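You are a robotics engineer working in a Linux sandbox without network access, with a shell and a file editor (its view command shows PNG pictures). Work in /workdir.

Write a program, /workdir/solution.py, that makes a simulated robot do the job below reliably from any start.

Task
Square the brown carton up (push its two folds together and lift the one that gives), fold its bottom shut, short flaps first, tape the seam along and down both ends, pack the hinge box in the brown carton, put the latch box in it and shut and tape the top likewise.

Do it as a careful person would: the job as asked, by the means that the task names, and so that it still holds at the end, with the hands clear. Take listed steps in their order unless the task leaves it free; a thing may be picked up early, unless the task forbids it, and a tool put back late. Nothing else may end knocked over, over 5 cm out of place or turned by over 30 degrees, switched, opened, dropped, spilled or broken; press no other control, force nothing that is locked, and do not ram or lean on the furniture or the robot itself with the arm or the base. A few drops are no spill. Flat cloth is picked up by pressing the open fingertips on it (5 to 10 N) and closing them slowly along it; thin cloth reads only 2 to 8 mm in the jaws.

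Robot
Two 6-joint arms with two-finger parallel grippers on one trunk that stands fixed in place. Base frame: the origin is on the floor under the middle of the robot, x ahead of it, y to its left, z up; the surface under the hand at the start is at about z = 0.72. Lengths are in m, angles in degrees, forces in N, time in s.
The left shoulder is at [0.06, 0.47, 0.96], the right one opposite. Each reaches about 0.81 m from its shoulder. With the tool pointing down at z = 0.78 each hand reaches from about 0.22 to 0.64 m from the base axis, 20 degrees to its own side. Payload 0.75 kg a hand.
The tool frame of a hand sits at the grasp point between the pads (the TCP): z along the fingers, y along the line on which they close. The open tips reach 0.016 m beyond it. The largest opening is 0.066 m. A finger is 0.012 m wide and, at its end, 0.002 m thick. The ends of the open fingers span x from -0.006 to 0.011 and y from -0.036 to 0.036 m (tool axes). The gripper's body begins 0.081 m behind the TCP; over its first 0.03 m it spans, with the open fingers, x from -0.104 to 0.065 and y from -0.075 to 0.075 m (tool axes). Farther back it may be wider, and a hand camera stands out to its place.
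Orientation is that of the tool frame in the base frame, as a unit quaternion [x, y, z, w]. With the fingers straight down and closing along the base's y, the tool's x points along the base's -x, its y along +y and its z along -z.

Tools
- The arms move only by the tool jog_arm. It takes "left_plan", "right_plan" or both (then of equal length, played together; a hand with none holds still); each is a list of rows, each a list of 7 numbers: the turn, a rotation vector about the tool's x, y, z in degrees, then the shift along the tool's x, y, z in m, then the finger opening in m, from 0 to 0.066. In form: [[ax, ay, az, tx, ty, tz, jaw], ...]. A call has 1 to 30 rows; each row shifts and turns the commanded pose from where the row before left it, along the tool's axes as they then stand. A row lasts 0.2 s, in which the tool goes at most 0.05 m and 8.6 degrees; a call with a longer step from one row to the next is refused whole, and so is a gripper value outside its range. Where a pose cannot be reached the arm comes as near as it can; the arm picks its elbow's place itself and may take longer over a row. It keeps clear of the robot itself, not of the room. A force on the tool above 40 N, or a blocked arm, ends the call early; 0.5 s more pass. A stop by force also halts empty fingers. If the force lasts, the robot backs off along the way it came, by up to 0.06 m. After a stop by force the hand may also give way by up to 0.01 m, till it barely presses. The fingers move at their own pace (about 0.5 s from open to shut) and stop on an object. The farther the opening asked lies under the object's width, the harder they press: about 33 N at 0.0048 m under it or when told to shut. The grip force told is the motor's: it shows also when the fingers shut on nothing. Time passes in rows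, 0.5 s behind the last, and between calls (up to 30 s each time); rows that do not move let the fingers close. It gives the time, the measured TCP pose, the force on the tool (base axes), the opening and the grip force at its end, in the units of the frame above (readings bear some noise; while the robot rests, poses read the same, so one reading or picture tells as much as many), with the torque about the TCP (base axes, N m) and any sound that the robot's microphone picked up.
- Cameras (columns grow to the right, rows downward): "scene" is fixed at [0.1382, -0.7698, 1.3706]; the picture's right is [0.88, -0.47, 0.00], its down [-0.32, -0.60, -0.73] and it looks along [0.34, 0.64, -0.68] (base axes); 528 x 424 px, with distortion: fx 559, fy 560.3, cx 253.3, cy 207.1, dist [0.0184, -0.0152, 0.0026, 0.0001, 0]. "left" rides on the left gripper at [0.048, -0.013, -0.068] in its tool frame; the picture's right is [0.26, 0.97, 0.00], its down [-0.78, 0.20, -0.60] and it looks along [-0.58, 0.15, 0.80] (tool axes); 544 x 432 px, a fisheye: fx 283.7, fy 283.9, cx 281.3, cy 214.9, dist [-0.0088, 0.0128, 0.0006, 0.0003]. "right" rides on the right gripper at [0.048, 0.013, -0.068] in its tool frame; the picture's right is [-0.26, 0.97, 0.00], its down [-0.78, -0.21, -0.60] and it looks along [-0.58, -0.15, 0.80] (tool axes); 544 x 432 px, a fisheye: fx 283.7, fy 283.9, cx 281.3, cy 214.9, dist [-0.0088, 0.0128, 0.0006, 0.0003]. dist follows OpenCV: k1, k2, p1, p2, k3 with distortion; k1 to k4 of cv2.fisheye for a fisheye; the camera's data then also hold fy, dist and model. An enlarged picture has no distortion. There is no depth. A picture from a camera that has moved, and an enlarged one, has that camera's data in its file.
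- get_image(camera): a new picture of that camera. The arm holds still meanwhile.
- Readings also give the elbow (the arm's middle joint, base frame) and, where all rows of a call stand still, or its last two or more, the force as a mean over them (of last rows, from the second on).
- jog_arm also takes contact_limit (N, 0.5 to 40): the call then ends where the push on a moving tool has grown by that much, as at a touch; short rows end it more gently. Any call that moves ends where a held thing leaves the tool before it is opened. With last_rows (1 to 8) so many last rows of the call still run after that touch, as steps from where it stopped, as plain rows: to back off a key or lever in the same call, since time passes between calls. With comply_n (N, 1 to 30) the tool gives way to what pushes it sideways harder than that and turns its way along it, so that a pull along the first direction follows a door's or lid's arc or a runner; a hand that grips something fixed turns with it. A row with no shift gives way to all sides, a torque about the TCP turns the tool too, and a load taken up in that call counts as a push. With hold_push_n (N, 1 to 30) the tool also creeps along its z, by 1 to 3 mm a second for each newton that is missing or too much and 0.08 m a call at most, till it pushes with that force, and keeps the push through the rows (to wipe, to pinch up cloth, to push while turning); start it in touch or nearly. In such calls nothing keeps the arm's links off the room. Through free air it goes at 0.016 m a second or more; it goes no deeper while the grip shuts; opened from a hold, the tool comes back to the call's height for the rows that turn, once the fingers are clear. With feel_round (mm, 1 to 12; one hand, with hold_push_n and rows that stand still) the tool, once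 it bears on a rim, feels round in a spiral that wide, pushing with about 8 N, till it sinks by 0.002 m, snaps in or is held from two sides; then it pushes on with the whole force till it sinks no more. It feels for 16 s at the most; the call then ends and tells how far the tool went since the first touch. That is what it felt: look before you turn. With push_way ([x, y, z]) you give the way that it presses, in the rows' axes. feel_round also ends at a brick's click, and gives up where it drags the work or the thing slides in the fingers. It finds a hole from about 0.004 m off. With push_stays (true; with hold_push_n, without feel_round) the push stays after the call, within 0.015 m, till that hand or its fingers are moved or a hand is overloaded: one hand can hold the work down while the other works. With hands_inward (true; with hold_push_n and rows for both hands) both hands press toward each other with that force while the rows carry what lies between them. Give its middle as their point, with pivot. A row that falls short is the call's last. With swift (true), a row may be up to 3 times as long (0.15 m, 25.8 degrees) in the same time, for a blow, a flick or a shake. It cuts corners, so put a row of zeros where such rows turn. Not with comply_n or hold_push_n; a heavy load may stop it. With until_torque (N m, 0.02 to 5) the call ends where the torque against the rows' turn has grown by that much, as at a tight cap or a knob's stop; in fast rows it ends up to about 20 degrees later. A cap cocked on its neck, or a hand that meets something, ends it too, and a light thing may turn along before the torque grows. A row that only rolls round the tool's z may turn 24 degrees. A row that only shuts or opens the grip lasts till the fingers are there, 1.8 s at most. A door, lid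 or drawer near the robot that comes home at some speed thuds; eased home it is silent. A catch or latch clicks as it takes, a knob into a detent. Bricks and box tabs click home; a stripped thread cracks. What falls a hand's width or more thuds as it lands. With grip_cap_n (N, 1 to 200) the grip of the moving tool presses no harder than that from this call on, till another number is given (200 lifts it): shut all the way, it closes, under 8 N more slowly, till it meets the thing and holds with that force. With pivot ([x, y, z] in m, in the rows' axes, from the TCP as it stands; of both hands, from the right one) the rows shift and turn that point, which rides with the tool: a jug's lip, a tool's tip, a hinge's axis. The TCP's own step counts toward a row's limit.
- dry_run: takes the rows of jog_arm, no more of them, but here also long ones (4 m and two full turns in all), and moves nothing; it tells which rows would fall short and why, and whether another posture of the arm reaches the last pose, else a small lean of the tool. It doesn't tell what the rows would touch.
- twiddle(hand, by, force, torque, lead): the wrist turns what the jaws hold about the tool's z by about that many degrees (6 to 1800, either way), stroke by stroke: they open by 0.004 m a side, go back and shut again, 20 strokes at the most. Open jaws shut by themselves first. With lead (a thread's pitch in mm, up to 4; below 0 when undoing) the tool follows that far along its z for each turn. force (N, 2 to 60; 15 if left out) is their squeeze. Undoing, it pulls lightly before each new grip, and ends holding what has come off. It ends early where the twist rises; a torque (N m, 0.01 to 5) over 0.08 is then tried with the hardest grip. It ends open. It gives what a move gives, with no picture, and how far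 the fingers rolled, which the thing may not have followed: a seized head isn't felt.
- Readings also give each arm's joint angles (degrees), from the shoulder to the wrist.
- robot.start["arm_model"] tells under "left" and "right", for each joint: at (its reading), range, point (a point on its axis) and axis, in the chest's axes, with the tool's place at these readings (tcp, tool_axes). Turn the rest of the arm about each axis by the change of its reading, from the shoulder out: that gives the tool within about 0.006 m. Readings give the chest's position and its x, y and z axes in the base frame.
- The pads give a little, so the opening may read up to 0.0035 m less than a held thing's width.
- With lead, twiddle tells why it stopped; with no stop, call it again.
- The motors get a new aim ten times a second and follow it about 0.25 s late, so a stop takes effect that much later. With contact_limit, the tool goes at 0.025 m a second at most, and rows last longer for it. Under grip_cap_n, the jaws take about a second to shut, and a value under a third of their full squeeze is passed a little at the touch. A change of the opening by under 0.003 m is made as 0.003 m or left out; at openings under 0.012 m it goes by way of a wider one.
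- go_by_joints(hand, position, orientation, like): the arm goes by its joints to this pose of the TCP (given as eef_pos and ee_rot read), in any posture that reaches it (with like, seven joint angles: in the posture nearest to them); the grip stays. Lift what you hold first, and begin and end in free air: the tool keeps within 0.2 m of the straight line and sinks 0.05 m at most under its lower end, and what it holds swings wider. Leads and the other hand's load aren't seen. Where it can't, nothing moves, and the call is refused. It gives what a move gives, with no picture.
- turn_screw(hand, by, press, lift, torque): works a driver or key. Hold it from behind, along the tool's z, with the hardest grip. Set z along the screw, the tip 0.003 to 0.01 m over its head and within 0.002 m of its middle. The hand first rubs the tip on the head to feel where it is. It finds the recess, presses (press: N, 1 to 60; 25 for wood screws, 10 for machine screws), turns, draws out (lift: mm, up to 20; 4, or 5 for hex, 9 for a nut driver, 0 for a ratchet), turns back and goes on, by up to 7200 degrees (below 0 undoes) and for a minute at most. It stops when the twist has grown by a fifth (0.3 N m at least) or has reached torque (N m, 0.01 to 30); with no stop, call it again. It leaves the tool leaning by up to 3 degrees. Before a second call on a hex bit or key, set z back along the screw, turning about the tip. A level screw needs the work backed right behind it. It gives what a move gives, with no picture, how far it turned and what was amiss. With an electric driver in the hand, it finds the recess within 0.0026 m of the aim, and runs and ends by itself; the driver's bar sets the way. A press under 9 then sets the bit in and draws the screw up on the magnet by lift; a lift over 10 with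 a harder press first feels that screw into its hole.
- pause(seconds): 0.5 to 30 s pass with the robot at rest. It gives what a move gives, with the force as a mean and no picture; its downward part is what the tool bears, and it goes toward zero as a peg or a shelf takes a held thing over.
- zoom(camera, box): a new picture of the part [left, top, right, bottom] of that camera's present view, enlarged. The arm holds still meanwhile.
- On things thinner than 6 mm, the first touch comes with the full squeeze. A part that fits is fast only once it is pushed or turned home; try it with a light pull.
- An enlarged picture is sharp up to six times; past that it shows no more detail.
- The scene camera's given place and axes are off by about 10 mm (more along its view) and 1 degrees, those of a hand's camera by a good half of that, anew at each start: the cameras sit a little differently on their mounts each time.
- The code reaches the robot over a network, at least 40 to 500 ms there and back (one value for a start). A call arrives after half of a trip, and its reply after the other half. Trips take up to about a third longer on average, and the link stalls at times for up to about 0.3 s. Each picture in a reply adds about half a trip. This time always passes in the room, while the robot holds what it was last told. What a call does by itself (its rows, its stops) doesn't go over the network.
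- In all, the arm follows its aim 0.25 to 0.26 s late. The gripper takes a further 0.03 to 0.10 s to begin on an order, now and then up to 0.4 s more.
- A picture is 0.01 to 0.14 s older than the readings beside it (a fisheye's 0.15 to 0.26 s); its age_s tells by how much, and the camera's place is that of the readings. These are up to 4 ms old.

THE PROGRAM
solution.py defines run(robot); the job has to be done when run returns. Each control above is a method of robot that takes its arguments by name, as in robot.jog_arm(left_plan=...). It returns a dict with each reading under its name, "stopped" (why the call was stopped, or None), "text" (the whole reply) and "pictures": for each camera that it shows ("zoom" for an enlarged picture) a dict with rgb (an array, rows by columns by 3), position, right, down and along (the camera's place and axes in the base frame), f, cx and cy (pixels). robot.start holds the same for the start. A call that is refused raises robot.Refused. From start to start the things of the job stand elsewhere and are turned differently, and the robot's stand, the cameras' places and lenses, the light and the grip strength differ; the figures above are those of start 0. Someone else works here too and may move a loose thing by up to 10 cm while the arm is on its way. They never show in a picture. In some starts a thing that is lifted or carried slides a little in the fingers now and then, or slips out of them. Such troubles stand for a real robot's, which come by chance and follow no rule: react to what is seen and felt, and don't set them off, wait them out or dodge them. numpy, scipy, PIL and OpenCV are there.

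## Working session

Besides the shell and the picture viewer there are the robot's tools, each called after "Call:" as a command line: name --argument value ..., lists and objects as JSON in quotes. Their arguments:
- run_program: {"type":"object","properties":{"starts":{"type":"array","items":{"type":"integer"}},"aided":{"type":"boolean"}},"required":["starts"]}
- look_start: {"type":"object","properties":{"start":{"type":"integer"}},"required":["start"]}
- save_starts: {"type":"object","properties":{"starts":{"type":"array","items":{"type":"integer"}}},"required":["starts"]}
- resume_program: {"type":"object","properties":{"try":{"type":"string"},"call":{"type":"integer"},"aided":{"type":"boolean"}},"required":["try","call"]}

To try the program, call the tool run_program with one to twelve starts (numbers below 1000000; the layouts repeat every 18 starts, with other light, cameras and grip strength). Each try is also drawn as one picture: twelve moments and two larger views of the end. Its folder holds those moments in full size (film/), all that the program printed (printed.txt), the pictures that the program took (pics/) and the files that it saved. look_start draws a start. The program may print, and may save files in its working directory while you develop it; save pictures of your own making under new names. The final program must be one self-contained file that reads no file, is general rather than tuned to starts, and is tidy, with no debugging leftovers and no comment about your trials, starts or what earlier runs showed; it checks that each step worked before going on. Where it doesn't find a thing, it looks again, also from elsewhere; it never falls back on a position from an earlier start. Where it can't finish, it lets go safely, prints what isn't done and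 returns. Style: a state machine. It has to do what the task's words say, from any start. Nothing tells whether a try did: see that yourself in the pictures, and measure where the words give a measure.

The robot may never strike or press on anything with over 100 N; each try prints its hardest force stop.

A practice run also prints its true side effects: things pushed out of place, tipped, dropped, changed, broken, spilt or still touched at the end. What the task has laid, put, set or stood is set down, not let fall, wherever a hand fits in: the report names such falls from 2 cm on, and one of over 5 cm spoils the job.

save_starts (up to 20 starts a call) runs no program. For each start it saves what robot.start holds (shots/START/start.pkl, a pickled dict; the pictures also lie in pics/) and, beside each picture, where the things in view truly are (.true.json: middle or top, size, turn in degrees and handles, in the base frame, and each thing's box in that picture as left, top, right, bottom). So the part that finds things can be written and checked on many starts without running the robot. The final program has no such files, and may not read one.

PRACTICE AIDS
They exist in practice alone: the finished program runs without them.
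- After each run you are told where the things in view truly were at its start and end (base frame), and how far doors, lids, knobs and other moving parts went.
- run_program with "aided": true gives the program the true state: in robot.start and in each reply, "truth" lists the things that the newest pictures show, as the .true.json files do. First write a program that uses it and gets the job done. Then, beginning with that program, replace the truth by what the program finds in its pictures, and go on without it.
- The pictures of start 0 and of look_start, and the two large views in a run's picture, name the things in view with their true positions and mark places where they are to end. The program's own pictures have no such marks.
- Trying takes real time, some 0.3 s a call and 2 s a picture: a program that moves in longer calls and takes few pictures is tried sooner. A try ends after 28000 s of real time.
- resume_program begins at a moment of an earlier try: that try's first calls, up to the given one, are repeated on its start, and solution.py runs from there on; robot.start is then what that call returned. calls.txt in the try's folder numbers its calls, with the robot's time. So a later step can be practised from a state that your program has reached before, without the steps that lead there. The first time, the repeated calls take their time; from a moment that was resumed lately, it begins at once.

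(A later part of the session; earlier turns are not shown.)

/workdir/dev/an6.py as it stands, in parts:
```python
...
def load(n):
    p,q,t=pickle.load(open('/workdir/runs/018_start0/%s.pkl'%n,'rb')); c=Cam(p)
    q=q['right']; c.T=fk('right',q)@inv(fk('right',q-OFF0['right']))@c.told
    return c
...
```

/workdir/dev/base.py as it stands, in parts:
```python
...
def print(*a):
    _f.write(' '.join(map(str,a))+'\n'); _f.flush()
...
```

```bash
cd /workdir/dev; cat an4.py an5.py tour.py lay.py geo.py; python3 lay.py; cat x1.py; ls ../shots/0 ../shots/0/pics; cat ../shots/0/pics/*right.true.json | head -c 5000
```

```text
from lib import *
from scipy.optimize import least_squares
from scipy.ndimage import map_coordinates
def sample(poly,ds=0.008,closed=True):
    P=[];D=[]
    n=len(poly)
    for i in range(n if closed else n-1):
        a,b=np.array(poly[i]),np.array(poly[(i+1)%n]); l=np.linalg.norm(b-a)
        if l<0.012: continue
        k=int(l/ds)
        for t in (np.arange(k)+.5)/k: P.append(a+(b-a)*t); D.append((b-a)/l)
    return np.array(P),np.array(D)
def flat(c,yaw,g=np.zeros(8)):
    # top face outline, counter-clockwise from above; local x along yaw(-90 => -y), y=+x world
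    zl,zm,zr=0.7275,0.7325,0.7325
    xl,xm,xr=-0.11-g[0],0.04,0.26+g[1]; s,l=0.118+g[2],0.1215+g[3]; i1,i2=0.003+g[4],0.003+g[5]
    poly=[(xl,-.042,zl),(xl+i1,-.042,zl),(xl+i1,-s,zl),(xm-.003,-s,zm),(xm+.003,-l,zm),(xr-i2,-l,zr),(xr-i2,-.045,zr),(xr,-.045,zr),(xr,.045,zr),(xr-i2,.045,zr),(xr-i2,l,zr),(xm+.003,l,zm),(xm-.003,s,zm),(xl+i1,s,zl),(xl+i1,.042,zl),(xl,.042,zl)]
    return np.array(poly)@rz(yaw).T+[c[0],c[1],0]
def search(img,cam,T,P,D,r,ok=None):
    u=cam.pix(P,T); t=cam.pix(P+D*1e-3,T)-u; t/=np.linalg.norm(t,axis=1,keepdims=True); n=np.c_[-t[:,1],t[:,0]]  # outward
    s=np.arange(-r-1,r+1.01,0.5); X=u[:,None]+n[:,None]*s[None,:,None]
    v=map_coordinates(img,[X[...,1],X[...,0]],order=1,cval=np.nan)
    g=np.nan_to_num(v[:,:-4]-v[:,4:]); ss=s[2:-2]
    k=np.argmax(g*(1-0.3*abs(ss)/r),1); i=np.arange(len(u)); k=np.clip(k,1,len(ss)-2)
    a,b,c=g[i,k-1],g[i,k],g[i,k+1]; d=ss[k]+0.25*np.clip((a-c)/np.minimum(a-2*b+c,-1e-6),-1,1)
    tgt=u+n*d[:,None]; good=b>25
    if ok is not None: good&=map_coordinates(ok,[tgt[:,1],tgt[:,0]],order=0,cval=0)>0
    return good,tgt,n
def boxtop(t):
    l,w,h=t['size']; return np.array([(-l/2,-w/2,h/2),(l/2,-w/2,h/2),(l/2,w/2,h/2),(-l/2,w/2,h/2)])@rz(t['yaw']).T+t['centre']
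def boxsil(t,o):
    from scipy.spatial import ConvexHull
    C=corners(t['centre'],t['size'],t['yaw']); z=unit(np.array(t['centre'])-o); x=unit(np.cross(z,[.3,.5,.1])); y=np.cross(x,z)
    q=(C-o); q=np.c_[q@x,q@y]/(q@z)[:,None]; return C[ConvexHull(q).vertices]
if __name__=='__main__':
  out={}; vis=[]
  for run in sys.argv[1:]:
    L=pickle.load(open(f'../runs/{run}/log.pkl','rb')); tr={}
    for n,kw,r,c in L:
        for t in r['truth']: tr[t['name']]=t
    for h in SIDE:
        fs=sorted(glob.glob(f'../runs/{run}/pics/*_{h}.png'))[1:]
        A=np.array([cv2.imread(f).astype(np.float32) for f in fs]); yel=(A[...,2]-A[...,0]).max(0)
        ok=cv2.erode(((yel>38)|(A.mean(3).max(0)>200)).astype(np.uint8),np.ones((7,7),np.uint8))
        R=[]
        for n,kw,r,c in L:
            if 'left_eef_pos' in r: last=r
            if n=='get_image' and kw['camera']==h: R.append((last,c[h]))
        res=[]
        for f,(r,c) in zip(fs,R):
            cam=loadcam(f); rgb=cam.rgb.astype(np.float32)
            img=cv2.GaussianBlur(rgb[...,0]*0.5+rgb[...,1]*0.5,(0,0),0.6); mx=cv2.GaussianBlur(rgb.max(2),(0,0),0.6)
            ym=cv2.GaussianBlur(((rgb[...,0]-rgb[...,2]>40)&(rgb[...,1]>110)).astype(np.float32),(0,0),2)
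            ct=tr['brown carton']; poly=flat(ct['centre'],ct['yaw']); P,D=sample(poly)
            N=np.cross(D,[0,0,1]); best=(-1e9,None)
            for a in np.arange(-8,8.1,1):
                for b in np.arange(-8,8.1,1):
                    T=cam.told@pose([0,0,0],rx(a)@ry(b)); ui=cam.pix(P-N*0.008,T); uo=cam.pix(P+N*0.008,T)
                    sc=(map_coordinates(ym,ui.T[::-1],order=1)-map_coordinates(ym,uo.T[::-1],order=1)).sum()
                    if sc>best[0]: best=(sc,T)
            T=best[1]
            for it,rad in enumerate((12,8,5,3,3,2)):
                sets=[(img,P,D)]
                if it>=2: sets+=[(mx,*sample(boxsil(tr[k],T[:3,3]),0.006)) for k in('hinge box','latch box')]
                PP=[];TT=[];NN=[]
                for im,p,d in sets:
                    g,tg,nn=search(im,cam,T,p,d,rad,ok); PP.append(p[g]);TT.append(tg[g]);NN.append(nn[g])
                PP,TT,NN=map(np.vstack,(PP,TT,NN))
                fun=lambda x:np.r_[((cam.pix(PP,nudge(T,x*[1e-3,1e-3,1e-3,1,1,1]))-TT)*NN).sum(1),x[:3]*0.02,x[3:]*0.05]
                o=least_squares(fun,np.zeros(6),loss='cauchy',f_scale=max(0.4,rad/5)); T=nudge(T,o.x*[1e-3,1e-3,1e-3,1,1,1])
            cov=np.linalg.inv(o.jac.T@o.jac); sd=np.sqrt(np.diag(cov))
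            M=pose(r[h+'_eef_pos'],Rot.from_quat(r[h+'_ee_rot']).as_matrix())
            res.append(dict(T=T,told=cam.told,M=M,q=np.delete(r[h+'_joint angles'],2),qc=ik(h,c),H=o.jac.T@o.jac,f=f,PP=PP,TT=TT,NN=NN))
            print(run,f[-13:],len(PP),np.median(abs(o.fun)).round(2),((T[:3,3]-cam.told[:3,3])*1e3).round(1),rotvec(T[:3,:3]@cam.told[:3,:3].T).round(1),'sd',sd.round(1),file=open('/tmp/an4.txt','a'))
            v=cam.rgb[:,:,::-1].copy()
            for u in cam.pix(PP,T): cv2.circle(v,tuple(map(int,u.round())),1,(0,0,255),-1)
            vis.append(v)
        out[run,h]=res
  pickle.dump(out,open('poses.pkl','wb'))
  sys.path.append('..'); from mont import mont
  mont(vis[::11],'../pics/m.png',4,480)
from lib import *
from scipy.optimize import least_squares
D=pickle.load(open(sys.argv[1] if len(sys.argv)>1 else 'poses.pkl','rb'))
MASS=[(1,0.80,[0.02,0,0.206]),(2,0.32,[0.106,0,0]),(3,0.41,[0.051,0,0]),(4,0.115,[0.047,0,0.01]),(5,0.65,[0.0,0,0.01])]
AX=lambda h:[np.array(a) for a in ([0,0,-SIDE[h]],[0,1,0],[0,1,0],[-SIDE[h],0,0],[0,1,0],[-SIDE[h],0,0])]
def grav(h,q):
    F,_=chain(h,q); t=np.zeros(6)
    for j in range(6):
        a=F[j][:3,:3]@AX(h)[j]
        for k,m,c in MASS:
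            if k>=j: t[j]+=a@np.cross(apply(F[k],c)-F[j][:3,3],[0,0,-9.81*m])
    return t
for (run,h),res in D.items():
    res=[r for r in res if len(r['PP'])>70]
    for r in res:
        r['q']=ik(h,r['M']); r['g']=grav(h,r['q']); r['C']=inv(r['M'])@r['told']; r['s']=np.sign(r['qc']-r['q'])
        w,v=np.linalg.eigh(r['H']); r['W']=(v/np.sqrt(1/w+0.0)).T
    def pred(x,r,mode):
        q=r['q'].copy(); W=np.eye(4)
        if 'o' in mode: q=q+x[6:12]
        if 'f' in mode: q=q+x[12:18]*r['g']
        if 'b' in mode: q=q+x[18:24]*np.where(abs(r['g'])>0.03,np.sign(r['g']),0)
        if 's' in mode: q=q+x[24:30]*r['s']
        if 'w' in mode: W=nudge(pose([0.06,0.47*SIDE[h],0.83]),x[30:36]*[1e-3,1e-3,1e-3,1,1,1])@pose([-0.06,-0.47*SIDE[h],-0.83])
        return W@fk(h,q)@pose(x[:3]*1e-3,Rot.from_rotvec(x[3:6],degrees=True).as_matrix())@r['C']
    def err(x,r,mode):
        T=pred(x,r,mode); return np.r_[(T[:3,3]-r['T'][:3,3])*1e3,rotvec(T[:3,:3]@r['T'][:3,:3].T)]
    print(run,h,len(res))
    for mode in ('','o','of','ob','os','ow','ofbsw'):
        fun=lambda x:np.r_[np.concatenate([r['W']@err(x,r,mode) for r in res]),x*0.05]
        o=least_squares(fun,np.zeros(36),loss='soft_l1',f_scale=3,max_nfev=25)
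        E=np.array([err(o.x,r,mode) for r in res])
        print('  %-6s'%mode,'cost %.0f'%o.cost,'mad',np.median(abs(E),0).round(2),'tool',o.x[:6].round(1),*[k+str(o.x[i:i+6].round(2)) for k,i in zip('ofbsw',(6,12,18,24,30)) if k in mode])
CAM={h:pose([0.048,-0.013*s,-0.068],np.column_stack([[0.26*s,0.97,0],[-0.78,0.2*s,-0.6],[-0.58,0.15*s,0.8]])) for h,s in SIDE.items()}
def body_pts(T):
    return apply(T,[[x,y,z] for x,y,z in [(0,0.036,0.016),(0,-0.036,0.016),(-0.104,0,-0.085),(-0.104,0,-0.125),(0.065,0,-0.07),(0,0.075,-0.081),(0,-0.075,-0.081),(0,0,-0.2)]])
def tour(h,centre,n,rng,q0):
    out=[]; q=q0
    while len(out)<n:
        for tries in range(100000):
            qn=q+rng.uniform(-1,1,6)*[35,35,35,70,50,90]
            if (qn<LIM[:,0]+12).any() or (qn>LIM[:,1]-12).any() or qn[4]<12 or abs(qn[3])>120: continue
            ok=True
            for t in np.linspace(0.1,1,10):
                P=body_pts(fk(h,q+(qn-q)*t))
                if P[:,2].min()<0.82 or P[:,0].max()>0.57 or (P[:,0].min()<0.22 and P[:,2].min()<0.9) or P[:,0].min()<0.15 or P[:,2].max()>1.3 or (P[:,1]*SIDE[h]).min()<-0.25: ok=False;break
            if not ok: continue
            C=fk(h,qn)@CAM[h]; v=unit(centre-C[:3,3]); vc=C[:3,:3].T@v
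            if vc[2]<0.85 or vc[1]>0.1 or v[2]>-0.45 or np.linalg.norm(centre-C[:3,3])>0.55: continue
            break
        out.append([fk(h,q+(qn-q)*t) for t in np.linspace(0.1,1,10)]); q=qn
    return out
def run(robot):
    b=Bot(robot); rng=np.random.default_rng(int(b.r['left_eef_pos'][0]*1e4))
    c=b.truth['brown carton back wall']['centre']; centre=np.array(c)+[0,0.075,0]
    park={h:pose([0.33,0.45*s,1.0],DOWN) for h,s in SIDE.items()}
    b.go(left=park['left'])
    for h in ('right','left'):
        for path in tour(h,centre,22,rng,ik(h,b.cmd[h])):
            b.go(**{h:path}); b.pic(h)
        b.go(**{h:[fk(h,b.q(h)+(ik(h,park[h])-b.q(h))*t) for t in np.linspace(0.1,1,10)]})
    b.pic('scene')
    b.dump()
import json,glob,numpy as np,cv2
from lib import *
L={}
for s in range(18):
    d={}
    for f in glob.glob(f'/workdir/shots/{s}/pics/*.true.json'):
        j=json.load(open(f)); j=j if isinstance(j,list) else j.get('things',j)
        for t in j: d[t['name']]=t
    L[s]=d
if __name__=='__main__':
    S=400; im=np.full((3*330,6*320,3),255,np.uint8)
    for s,d in L.items():
        o=np.array([s%6*320+130,s//6*330+320])
        px=lambda P: (o+np.stack([-P[...,1]*S*0.62,-P[...,0]*S*0.62*1.0],-1)).astype(np.int32)
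        def rect(c,yaw,a,b,col): cv2.polylines(im,[px(apply(pose([c[0],c[1],0],rz(yaw)),np.array([[a,b,0],[a,-b,0],[-a,-b,0],[-a,b,0]])/2))],True,col,1)
        out=f'{s}: '
        for n,t in d.items():
            if 'carton' in n and n!='brown carton': continue
            if n=='brown carton':
                c=apply(pose(t['centre'],rz(t['yaw'])),[0.075,0,0]); rect(c,t['yaw'],0.37,0.243,(0,100,200)); out+=f"C({c[0]:.2f},{c[1]:.2f},{t['yaw']:.0f}) "
            elif 'size' in t and 'yaw' in t:
                rect(t['centre'],t['yaw'],t['size'][0],t['size'][1],(200,0,0) if 'hinge' in n else (0,180,180) if 'latch' in n else (0,0,255) if 'gun' in n else (100,100,100)); c=t['centre']; out+=f"{n[:7]}({c[0]:.2f},{c[1]:.2f},{t['yaw']:.0f}) "
        for y in (0.47,-0.47): cv2.circle(im,tuple(px(np.array([0.06,y]))),10,(0,0,0))
        cv2.line(im,tuple(px(np.array([0.19,0.5]))),tuple(px(np.array([0.19,-0.7]))),(0,0,0))
        cv2.putText(im,str(s),tuple(o-[100,250]),0,0.6,(0,0,0)); print(out)
    cv2.imwrite('/workdir/pics/m.png',im)
from lib import *
def boxpts(lo,hi,n=3):
    g=np.stack(np.meshgrid(*[np.linspace(a,b,max(2,int((b-a)/0.02)+2)) for a,b in zip(lo,hi)],indexing='ij'),-1).reshape(-1,3)
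    return g[(np.isclose(g,lo)|np.isclose(g,hi)).any(1)]
def handpts(jaw,skip=0.0):
    P=[]
    for d in np.arange(skip,0.098,0.008):
        w=0.002+0.33*d; x0,x1=-0.006-0.22*d,0.011+0.18*d
        for s in (1,-1):
            for x in (x0,x1):
                for y in (jaw/2,jaw/2+w): P.append([x,s*y,0.016-d])
    body=np.vstack([boxpts([-0.03,-0.075,-0.111],[0.02,0.075,-0.081]),boxpts([-0.104,-0.021,-0.13],[-0.03,0.021,-0.084]),boxpts([0.03,-0.03,-0.09],[0.065,0.03,-0.06]),boxpts([-0.035,-0.03,-0.22],[0.03,0.03,-0.111])])
    return np.array(P),body
def armpts(h,q):
    F,T=chain(h,q); e,w=F[2][:3,3],F[4][:3,3]
    return e+(w-e)*np.linspace(0,1,11)[:,None]   # radius 0.035
def sdbox(P,T,half):
    d=np.abs(apply(inv(T),P))-half
    return (np.linalg.norm(np.maximum(d,0),axis=1)+np.minimum(d.max(1),0)).min()
PLATE=(pose([-0.1,0,0.775]),np.array([0.268,0.62,0.055]))
TABLE=(pose([0.4,0,0.62]),np.array([1,1,0.1]))
def slack(h,T,near=None):
    q=ik(h,T,near)
    if q is None: return None,-99
    w=np.linalg.norm(T[:3,3]-HAND*T[:3,2]-[0.06,0.47*SIDE[h],0.96])
    return q,min(np.minimum(q-LIM[:,0],LIM[:,1]-q).min(),(0.606-w)*500)
exec(open('/workdir/dev/base.py').read().split('class Bot')[0].replace("def print","def _p").replace("_f=open('log.txt','a')",""))
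exec(open('/workdir/dev/cart.py').read())
def track(h,Ts,branch=1):
    q=ik(h,Ts[0])
    if q is None: return None
    if branch<0: q=wrap(q*[1,1,1,1,-1,1]+[0,0,0,180,0,180])
    Q=[q]
    for T in Ts[1:]:
        q=ik(h,T,Q[-1])
        if q is None: return None
        Q.append(q)
    return np.array(Q)
def rate(h,Ts,Q,jaw=0.03):
    if Q is None: return 'unreachable'
    f,bd=handpts(jaw); P=np.vstack([apply(T,np.vstack([f,bd])) for T in Ts]); A=np.vstack([armpts(h,q) for q in Q])
    w=max(np.linalg.norm(T[:3,3]-HAND*T[:3,2]-[0.06,0.47*SIDE[h],0.96]) for T in Ts)
    return f"{Q[0].round().astype(int)}->{Q[-1].round().astype(int)} lim {np.minimum(Q-LIM[:,0],LIM[:,1]-Q).min():.0f} reach {w:.3f} q5min {abs(Q[:,4]).min():.0f} plate {min(sdbox(P,*PLATE),sdbox(A,*PLATE)-0.035):.3f} zmin {P[:,2].min():.3f}"
0: C(0.32,-0.21,-90) hinge b(0.39,0.20,-170) latch b(0.44,0.10,175) leaflet(0.70,-0.21,-90) 
1: C(0.45,-0.21,-95) hinge b(0.26,0.11,26) latch b(0.46,0.14,-142) leaflet(0.71,-0.19,-104) red tap(0.39,-0.47,16) 
2: C(0.45,-0.14,-63) hinge b(0.29,0.15,-122) latch b(0.49,0.17,62) red tap(0.50,-0.40,3) leaflet(0.73,-0.05,-82) 
3: C(0.42,-0.28,-82) hinge b(0.35,0.05,33) latch b(0.49,0.14,-133) red tap(0.42,-0.61,-9) leaflet(0.70,-0.24,-101) 
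4: C(0.32,-0.21,-90) hinge b(0.29,0.21,125) latch b(0.48,0.16,-110) leaflet(0.70,-0.21,-90) folding(0.73,0.26,-92) 
5: C(0.37,-0.21,-90) hinge b(0.29,0.06,-35) latch b(0.28,0.20,-126) red tap(0.40,-0.56,10) 
6: C(0.42,-0.26,-90) hinge b(0.41,0.12,110) latch b(0.56,0.01,130) red tap(0.45,-0.61,10) 
7: hinge b(0.35,0.10,70) latch b(0.46,0.12,69) leaflet(0.73,-0.31,-92) 
8: C(0.45,-0.08,-69) hinge b(0.32,0.32,80) latch b(0.42,0.20,-90) 
9: C(0.39,-0.22,-77) hinge b(0.40,0.04,64) latch b(0.52,0.06,-109) leaflet(0.75,-0.27,-91) 
10: C(0.32,-0.13,-81) hinge b(0.29,0.14,69) latch b(0.58,0.05,-109) leaflet(0.72,-0.26,-89) 
11: C(0.29,-0.13,-81) hinge b(0.23,0.20,72) latch b(0.40,0.18,-114) leaflet(0.69,-0.26,-97) red tap(0.38,-0.52,36) 
12: C(0.48,-0.30,-72) hinge b(0.38,0.11,-113) latch b(0.34,-0.03,-12) red tap(0.45,-0.62,22) 
13: C(0.43,-0.28,-116) hinge b(0.30,0.11,-67) latch b(0.44,0.08,-69) leaflet(0.74,-0.22,-99) red tap(0.37,-0.62,-2) 
14: C(0.39,-0.20,-86) hinge b(0.33,0.21,45) latch b(0.46,0.12,118) red tap(0.50,-0.53,20) leaflet(0.79,-0.13,-93) 
15: C(0.48,-0.12,-96) hinge b(0.29,0.20,-111) latch b(0.48,0.15,143) 
16: C(0.44,-0.14,-94) hinge b(0.35,0.20,77) latch b(0.26,0.23,85) leaflet(0.75,-0.16,-90) 
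17: C(0.36,-0.06,-112) hinge b(0.45,0.21,82) latch b(0.56,0.33,-9) leaflet(0.71,-0.09,-83) 
def run(robot):
    b=Bot(robot,OFF0); b.restore('033_start0',40); b.pic('scene'); C=csay(b,'start')
    b.go(right=shift(b.aim('right'),[0,-0.1,0.1]),left=shift(b.aim('left'),[0,0,0.1]))
    K0=pose([*C[:2,3],TABLE],mouth(C)[:3,:3]); K1=pose([0.35+0.017,0.02,TABLE],rz(90))
    turn_over(b,K0,K1,-90,0,(-0.017,0),(-0.1215,0.1215)); b.pic('scene','v1'); M=mouth(csay(b,'end'))
    spread(b,M,50);  b.pic('scene'); M=mouth(csay(b,'end')); shorts(b,M);  b.pic('scene'); M=mouth(csay(b,'end')); longs(b,M,-26)
../shots/0:
pics
start.pkl

../shots/0/pics:
000_left.json
000_left.png
000_left.true.json
000_right.json
000_right.png
000_right.true.json
000_scene.json
000_scene.png
000_scene.true.json
{"time_s": 0.0, "things": [{"name": "brown carton", "centre": [0.32, -0.135, 0.722], "size": [0.22, 0.091, 0.004], "yaw": -90.0, "tilt": 0, "foot_top_z": [0.72, 0.723]}, {"name": "hinge box", "centre": [0.394, 0.201, 0.734], "size": [0.09, 0.048, 0.028], "yaw": -170.0, "tilt": 0, "foot_top_z": [0.72, 0.748], "box": [476, 66, 532, 144]}, {"name": "brown carton inside", "top": [0.28, -0.135, 0.798], "size": [0.208, 0.138], "yaw": -90.0}, {"name": "latch box", "centre": [0.444, 0.1, 0.737], "size": [0.115, 0.045, 0.034], "yaw": 175.0, "tilt": 0, "foot_top_z": [0.72, 0.754], "box": [420, 91, 483, 176]}, {"name": "brown carton left wall", "centre": [0.32, -0.1, 0.728], "moves": "turns", "axis": [-1.0, 0.0, 0.0], "pivot": [0.32, -0.175, 0.729], "now": 2.0, "shut_open": [90.0, 0.0], "box": [250, 15, 383, 99]}, {"name": "brown carton left top flap", "centre": [0.4, -0.1, 0.728], "handles": [[0.43, -0.1, 0.728]], "moves": "turns", "axis": [0.0, 1.0, -0.03], "pivot": [0.362, -0.1, 0.728], "now": 0.0, "shut_open":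 [90.0, 0.0], "box": [265, 79, 377, 146]}, {"name": "brown carton left bottom flap", "centre": [0.24, -0.1, 0.728], "handles": [[0.21, -0.124, 0.729]], "moves": "turns", "axis": [0.0, -1.0, 0.03], "pivot": [0.278, -0.1, 0.728], "now": 0.0, "shut_open": [90.0, 0.0], "box": [238, -40, 379, 38]}, {"name": "brown carton front top flap", "centre": [0.404, -0.135, 0.722], "handles": [[0.434, -0.135, 0.722]], "moves": "turns", "axis": [0.0, -1.0, 0.0], "pivot": [0.366, -0.135, 0.722], "now": 0.0, "shut_open": [90.0, 0.0], "box": [261, 94, 372, 146]}, {"name": "brown carton front bottom flap", "centre": [0.236, -0.135, 0.722], "handles": [[0.206, -0.099, 0.722]], "moves": "turns", "axis": [0.0, 1.0, 0.0], "pivot": [0.274, -0.135, 0.722], "now": 0.0, "shut_open": [90.0, 0.0], "box": [233, -42, 377, 35]}, {"name": "brown carton back wall", "centre": [0.32, -0.285, 0.731], "moves": "turns", "axis": [-1.0, 0.0, 0.0], "pivot": [0.32, -0.395, 0.729], "now": 178.0, "shut_open": [90.0, 0.0], "box": [94, 28, 266, 132]}, {"name": "brown carton back top flap", "centre": [0.404, -0.285, 0.731], "handles": [[0.434, -0.285, 0.731]], "moves": "turns", "axis": [0.0, 1.0, 0.0], "pivot": [0.366, -0.285, 0.731], "now": 0.0, "shut_open": [90.0, 0.0], "box": [122, 97, 272, 169]}, {"name": "brown carton back bottom flap", "centre": [0.236, -0.285, 0.731], "handles": [[0.206, -0.321, 0.731]], "moves": "turns", "axis": [0.0, -1.0, 0.0], "pivot": [0.274, -0.285, 0.731], "now": 0.0, "shut_open": [90.0, 0.0], "box": [76, -27, 253, 80]}, {"name": "brown carton right wall", "centre": [0.32, -0.32, 0.724], "moves": "turns", "axis": [-1.0, 0.0, 0.0], "pivot": [0.32, -0.245, 0.723], "now": 2.0, "shut_open": [90.0, 0.0]}, {"name": "brown carton right top flap", "centre": [0.4, -0.32, 0.724], "handles": [[0.43,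 -0.32, 0.724]], "moves": "turns", "axis": [0.0, -1.0, 0.03], "pivot": [0.362, -0.32, 0.724], "now": -0.0, "shut_open": [90.0, 0.0]}, {"name": "brown carton right bottom flap", "centre": [0.24, -0.32, 0.724], "handles": [[0.21, -0.296, 0.724]], "moves": "turns", "axis": [0.0, 1.0, -0.03], "pivot": [0.278, -0.32, 0.724], "now": -0.0, "shut_open": [90.0, 0.0]}, {"name": "leaflet", "centre": [0.699, -0.21, 0.853], "size": [0.42, 0.193, 0.265], "yaw": -90.0, "tilt": 0, "foot_top_z": [0.72, 0.985], "box": [164, 215, 418, 390]}]}
```

```bash
cd /workdir; ls runs | tail -70 | tr '\n' ' '; du -sh runs; df -h /workdir | tail -1; ls runs/058_start0 runs/055_start0; cat runs/058_start0/log.txt | tail -40; cat mont.py; python3 -c "import cv2, scipy, numpy, sys; print(cv2.__version__, scipy.__version__, numpy.__version__, sys.version)"
```

```text
002_start1 003_start0 004_start0 005_start0 006_start0 007_start0 007_start14 008_start0 009_start0 010_start0 011_start0 012_start0 013_start0 014_start0 015_start0 016_start0 017_start0 018_start0 019_start0 020_start0 021_start0 022_start0 023_start0 024_start0 025_start0 026_start0 027_start0 028_start0 029_start0 030_start0 030_start16 030_start25 031_start0 032_start0 033_start0 034_start0 035_start0 036_start0 037_start0 038_start0 039_start0 040_start0 041_start0 042_start0 043_start0 044_start0 045_start0 046_start0 047_start0 048_start0 049_start0 050_start0 051_start0 052_start0 053_start0 054_start0 055_start0 056_start0 057_start0 058_start0 550M	runs
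/dev/vda        252G  2.0G   80G   3% /
runs/055_start0:
calls.txt
film
film.png
log.txt
pics
printed.txt
solution.py
state.pkl
v284.pkl
v284.png
v3.pkl
v3.png

runs/058_start0:
calls.txt
film
film.png
log.txt
pics
printed.txt
solution.py
state.pkl
v1.pkl
v1.png
[41] start c[ 0.41  -0.029  0.799] head 88.7 up[0. 1. 0.] wall 90  b 0 -0 0 0  t 0 -0 - 0 FL [ 4. -1. -5.] FR [10.  6. -5.] 
[43] pre l p[0.4151 0.1198 0.8282] d[-0.3 -2.   1.3] dr[ 0.2  0.1 -0.2] F[ 1.8 -1.1  3.9] T[-0.06, 0.18, -0.25] gap 0.0 g 26.0 q[ 31.  31. 104.  63.  41. -18.] 
[43] pre r p[ 0.4057 -0.1835  0.8159] d[-3.  -0.1  0.9] dr[0.1 0.  0.6] F[-6.1 -0.6  6.4] T[-0.31, 0.05, 0.01] gap 0.066 g 0.0 q[ 14.  51. 113. 104.  86. -74.] 
[45] squeezed c[ 0.411 -0.029  0.799] head 88.6 up[-0.  1.  0.] wall 90  b 0 -0 0 0  t 0 -0 - 0 FL [-6. 16.  3.] FR [ -8. -12.   6.] 
[-0.1 -1.4 -0.2] [-0.7 -2.  -0.6]
[46] (np.float64(0.2222222222222222), 0.016) c[ 0.394 -0.018  0.852] head 89.2 up[-0.01  0.94 -0.34] wall 90  b 0 -0 0 0  t 0 -0 - 0 FL [11.  0. -7.] FR [  6.  -6. -11.] 
[ 0.1  0.2 -1.3] [-0.8 -1.3  0.4]
[47] (np.float64(0.5555555555555556), 0.016) c[ 0.373 -0.002  0.879] head 89.7 up[-0.01  0.65 -0.76] wall 89  b 0 -0 0 0  t 0 -0 - 0 FL [11.  1. -6.] FR [  8.  -7. -10.] 
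[ 0.1  0.8 -0.6] [-1.1 -1.3  0.7]
[48] (np.float64(0.8888888888888888), 0.016) c[0.355 0.014 0.87 ] head 90.3 up[-0.    0.19 -0.98] wall 88  b 0 -0 0 0  t 0 -0 - 0 FL [ 7.  4. -0.] FR [ -7. -12.   5.] 
[0.  0.2 1.6] [-1.  -1.9  1.6]
[49] (1, 0.0) c[0.35  0.019 0.842] head 90.7 up[-0.  0. -1.] wall 88  b 0 -0 0 0  t 0 -0 - 0 FL [1. 7. 6.] FR [ -6. -11.   6.] 
[-0.8 -0.3  2.7] [-1.2 -2.3  2. ]
[50] free c[0.349 0.02  0.841] head 90.5 up[-0.  0. -1.] wall 88  b 0 -0 0 0  t 0 -0 - -0 FL [ 9. -5. -7.] FR [ 7.  4. -9.] 
[52] end c[0.349 0.02  0.841] head 90.5 up[-0. -0. -1.] wall 88  b 0 -0 0 0  t 0 -0 0 -0 FL [ 1. -2. -7.] FR [ 0. -0. -6.] 
[53] in c[0.348 0.02  0.842] head 90.3 up[ 0.    0.01 -1.  ] wall 88  b 0 -0 -0 0  t 0 -0 0 -0 FL [ 2. -1.  4.] FR [2. 1. 6.] 
[54] spread c[0.344 0.019 0.841] head 80.8 up[ 0.  0. -1.] wall 102  b 0 -0 -36 -51  t 0 -0 3 -2 FL [-18.   7.   3.] FR [12.  8.  5.] 
[-4.7  8.1 -6.5] [-3.6 -9.8  0. ]
[55] held c[0.344 0.019 0.841] head 80.9 up[-0.  0. -1.] wall 102  b 0 -0 -37 -52  t 0 -0 3 -2 FL [-14.   5.   3.] FR [10.  6.  2.] 
[56] off c[0.344 0.025 0.841] head 80.4 up[-0.  0. -1.] wall 98  b 0 -0 -18 -28  t 0 -0 1 -1 FL [ 6. -4. -4.] FR [ 0.  2. -6.] 
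[57] end c[0.344 0.025 0.841] head 80.4 up[-0.  0. -1.] wall 98  b 0 -0 -18 -28  t 0 -0 1 -1 FL [ 6. -4. -4.] FR [ 0.  2. -6.] 
[58] pre l p[0.3685 0.1766 0.9515] d[-1.2  1.3  1.5] dr[-0.4 -0.  -0.2] F[1.5 0.3 5. ] T[0.08, 0.2, -0.24] gap 0.0 g 26.0 q[ 27.   9. 110.  47.  58.  82.] 
[58] pre r p[ 0.3167 -0.1248  0.9503] d[-2.6 -0.4  0.3] dr[-0.1 -0.1 -0. ] F[1.6 0.  5.2] T[-0.07, 0.16, 0.16] gap 0.0 g 25.9 q[ 43.   1. 120.  45.  33. 110.] 
[59] short 90 c[0.352 0.028 0.841] head 79.6 up[-0.  0. -1.] wall 94  b 83 81 -19 -28  t 0 -0 -3 4 FL [-8. 21. 18.] FR [ -7. -22.  17.] 
[ 9.9 -7.7  2.6] [ -3.9 -10.9   4.3]
[60] short 145 c[0.348 0.025 0.841] head 78.3 up[-0.  0. -1.] wall 90  b 144 144 -18 -28  t 0 -0 1 1 FL [-8. -0. 13.] FR [-2.  4. 14.] 
[ 1.2 -0.1 -4.7] [ 0.1 -1.8 -4.7]
[61] held c[0.348 0.025 0.841] head 78.3 up[ 0. -0. -1.] wall 90  b 144 144 -18 -28  t 0 -0 1 1 FL [-7. -2. 13.] FR [ 0.  5. 14.] 
[ 1.  -0.2 -5.1] [-0.1 -1.9 -4.8]
[62] back c[0.347 0.025 0.841] head 78.4 up[-0.  0. -1.] wall 90  b 86 86 -18 -28  t 0 -0 2 1 FL [10. -9. -2.] FR [ 6.  8. -4.] 
[63] off c[0.347 0.025 0.841] head 78.4 up[-0.  0. -1.] wall 90  b 86 86 -18 -28  t 0 -0 2 1 FL [ 1. -1. -6.] FR [-0.  1. -6.] 
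[64] end c[0.347 0.025 0.841] head 78.4 up[-0.  0. -1.] wall 90  b 86 86 -18 -28  t 0 -0 2 1 FL [ 1. -1. -6.] FR [-0.  1. -6.] 
import sys,cv2,numpy as np
def mont(files,out,cols=3,w=528,label=True):
    ims=[]
    for f in files:
        i=cv2.imread(f) if isinstance(f,str) else f
        s=w/max(i.shape[1],1); i=cv2.resize(i,(w,int(i.shape[0]*s)),interpolation=cv2.INTER_AREA if s<1 else cv2.INTER_CUBIC)
        if label and isinstance(f,str): cv2.putText(i,'/'.join(f.split('/')[-1:])[:-4],(4,14),0,0.5,(0,255,255),1)
        ims.append(i)
    rows=[]
    for r in range(0,len(ims),cols):
        row=ims[r:r+cols]; h=max(i.shape[0] for i in row)
        row=[np.pad(i,((0,h-i.shape[0]),(0,0),(0,0))) for i in row]
        while len(row)<cols: row.append(np.zeros_like(row[0]))
        rows.append(np.hstack(row))
    cv2.imwrite(out,np.vstack(rows))
if __name__=='__main__':
    mont(sys.argv[4:],sys.argv[1],int(sys.argv[2]),int(sys.argv[3]))
4.12.0 1.16.1 2.3.5 3.13.15 (main, Aug  5 2026, 12:25:43) [GCC 15.3.0]
```

View /workdir/start0/pics/000_scene.png

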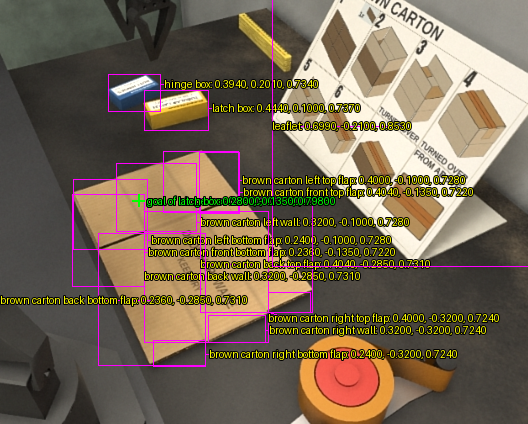

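```bash
cd /workdir; ls runs/055_start0/pics | tr '\n' ' '; ls runs/054_start0/pics | tr '\n' ' '; ls runs/051_start0/pics | tr '\n' ' '; python3 mont.py pics/m.png 3 544 shots/1/pics/000_right.png shots/1/pics/000_left.png shots/1/pics/000_scene.png shots/12/pics/000_right.png shots/12/pics/000_left.png shots/12/pics/000_scene.png; cat shots/1/pics/000_right.json; python3 - <<E
import pickle
d=pickle.load(open('/workdir/shots/1/start.pkl','rb')); print(d.keys()); print({k:v for k,v in d['pictures']['right'].items() if k!='rgb'}); print(d['text'][:3000])
E
```

```text
275_left.json 275_left.png 276_scene.json 276_scene.png 283_scene.json 283_scene.png 288_scene.json 288_scene.png 292_scene.json 292_scene.png 301_left.json 301_left.png 344_right.json 344_right.png 345_scene.json 345_scene.png 196_scene.json 196_scene.png 197_scene.json 197_scene.png 208_left.json 208_left.png 217_left.json 217_left.png 227_left.json 227_left.png 234_scene.json 234_scene.png 240_scene.json 240_scene.png 246_scene.json 246_scene.png 248_left.json 248_left.png 253_left.json 253_left.png 256_scene.json 256_scene.png 259_left.json 259_left.png 260_left.json 260_left.png 265_left.json 265_left.png 269_scene.json 269_scene.png 272_left.json 272_left.png 181_left.json 181_left.png 182_scene.json 182_scene.png 192_right.json 192_right.png 193_scene.json 193_scene.png 204_left.json 204_left.png 212_scene.json 212_scene.png 218_scene.json 218_scene.png {"position": [0.3622, -0.1679, 1.0355], "right": [0.2551, 0.9669, -0.0097], "down": [0.7807, -0.2001, 0.592], "along": [0.5705, -0.1586, -0.8058], "f": 283.7, "cx": 281.3, "cy": 214.9, "fy": 283.9, "dist": [-0.0088, 0.0128, 0.0006, 0.0003], "model": "fisheye", "age_s": 0.23}dict_keys(['stopped', 'text', 'clock', 'left_eef_pos', 'left_ee_rot', 'left_wrist_force',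 'left_ft_torque', 'left_finger_gap', 'left_grasp_force', 'left_joint angles', 'left_elbow', 'right_eef_pos', 'right_ee_rot', 'right_wrist_force', 'right_ft_torque', 'right_finger_gap', 'right_grasp_force', 'right_joint angles', 'right_elbow', 'chest position', 'chest axes', 'pictures', 'arm_model'])
{'position': array([ 0.3622, -0.1679,  1.0355]), 'right': array([ 0.2551,  0.9669, -0.0097]), 'down': array([ 0.7807, -0.2001,  0.592 ]), 'along': array([ 0.5705, -0.1586, -0.8058]), 'f': 283.7, 'cx': 281.3, 'cy': 214.9, 'fy': 283.9, 'dist': array([-0.0088,  0.0128,  0.0006,  0.0003]), 'model': 'fisheye', 'age_s': 0.23}
clock: 0.0
left_eef_pos: [0.3461, 0.0742, 1.0137]
left_ee_rot: [0.001, 1.0, 0.007, -0.004]
left_wrist_force: [0.0, -0.7, -0.7]
left_ft_torque: [-0.03, 0.0, -0.03]
left_finger_gap: 0.066
left_grasp_force: 0.1
left_joint angles: [54.1, 27.7, 0.0, 59.3, 0.0, 93.9, 54.0]
left_elbow: [0.173, 0.3141, 1.1981]
right_eef_pos: [0.4095, -0.1819, 0.9683]
right_ee_rot: [0.0, 1.0, -0.004, -0.004]
right_wrist_force: [0.3, 0.6, -0.9]
right_ft_torque: [0.01, -0.03, -0.01]
right_finger_gap: 0.066
right_grasp_force: 0.0
right_joint angles: [39.5, 20.3, 0.0, 79.8, -0.1, 80.6, 39.5]
right_elbow: [0.1832, -0.368, 1.2209]
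chest position: [0.0001, 0.0, 0.9601]
chest axes: [[1.0, 0.0, 0.0], [0.0, 1.0, 0.0], [0.0, 0.0, 1.0]]
```

View /workdir/pics/m.png

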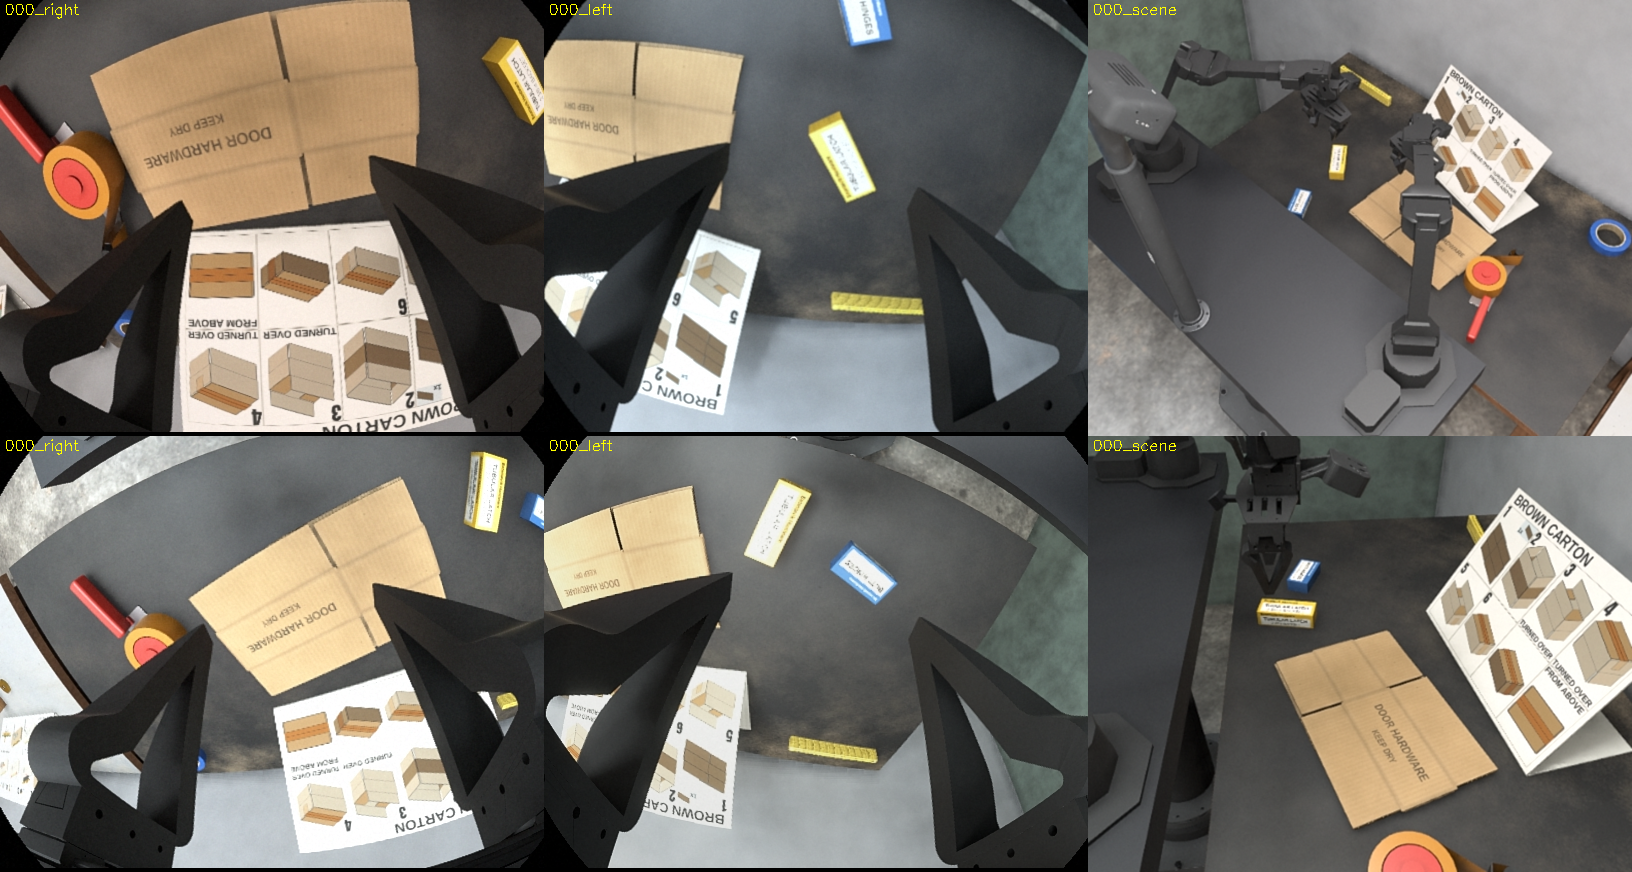

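```bash
cd /workdir; python3 mont.py pics/m.png 3 544 runs/055_start0/pics/275_left.png runs/055_start0/pics/301_left.png runs/055_start0/pics/344_right.png runs/054_start0/pics/248_left.png runs/054_start0/pics/265_left.png runs/054_start0/pics/272_left.png runs/051_start0/pics/181_left.png runs/051_start0/pics/204_left.png runs/055_start0/pics/345_scene.png; tail -30 runs/055_start0/printed.txt; tail -5 runs/055_start0/calls.txt | cut -c1-200
```

```text
Traceback (most recent call last):
  File "solution.py", line 574, in run
    b.go(left=view('left',apply(M,[0.03,0,0]),lean(1,25)@rz(90),0.25),joints=True,jaw={'left':0.066}); b.pic('left','v%d'%b.n)
    ~~~~^^^^^^^^^^^^^^^^^^^^^^^^^^^^^^^^^^^^^^^^^^^^^^^^^^^^^^^^^^^^^^^^^^^^^^^^^^^^^^^^^^^^^^^^^^^^^
  File "solution.py", line 172, in go
    if b.ndim == 1: way[h] = lambda t, h=h, a=a, b=b: a + (b - a) * t
       ^^^^^^
AttributeError: 'NoneType' object has no attribute 'ndim'
281 645.8 s jog_arm
282 647.6 s jog_arm
283 650.1 s jog_arm
284 650.3 s get_image
285 650.6 s get_image
```

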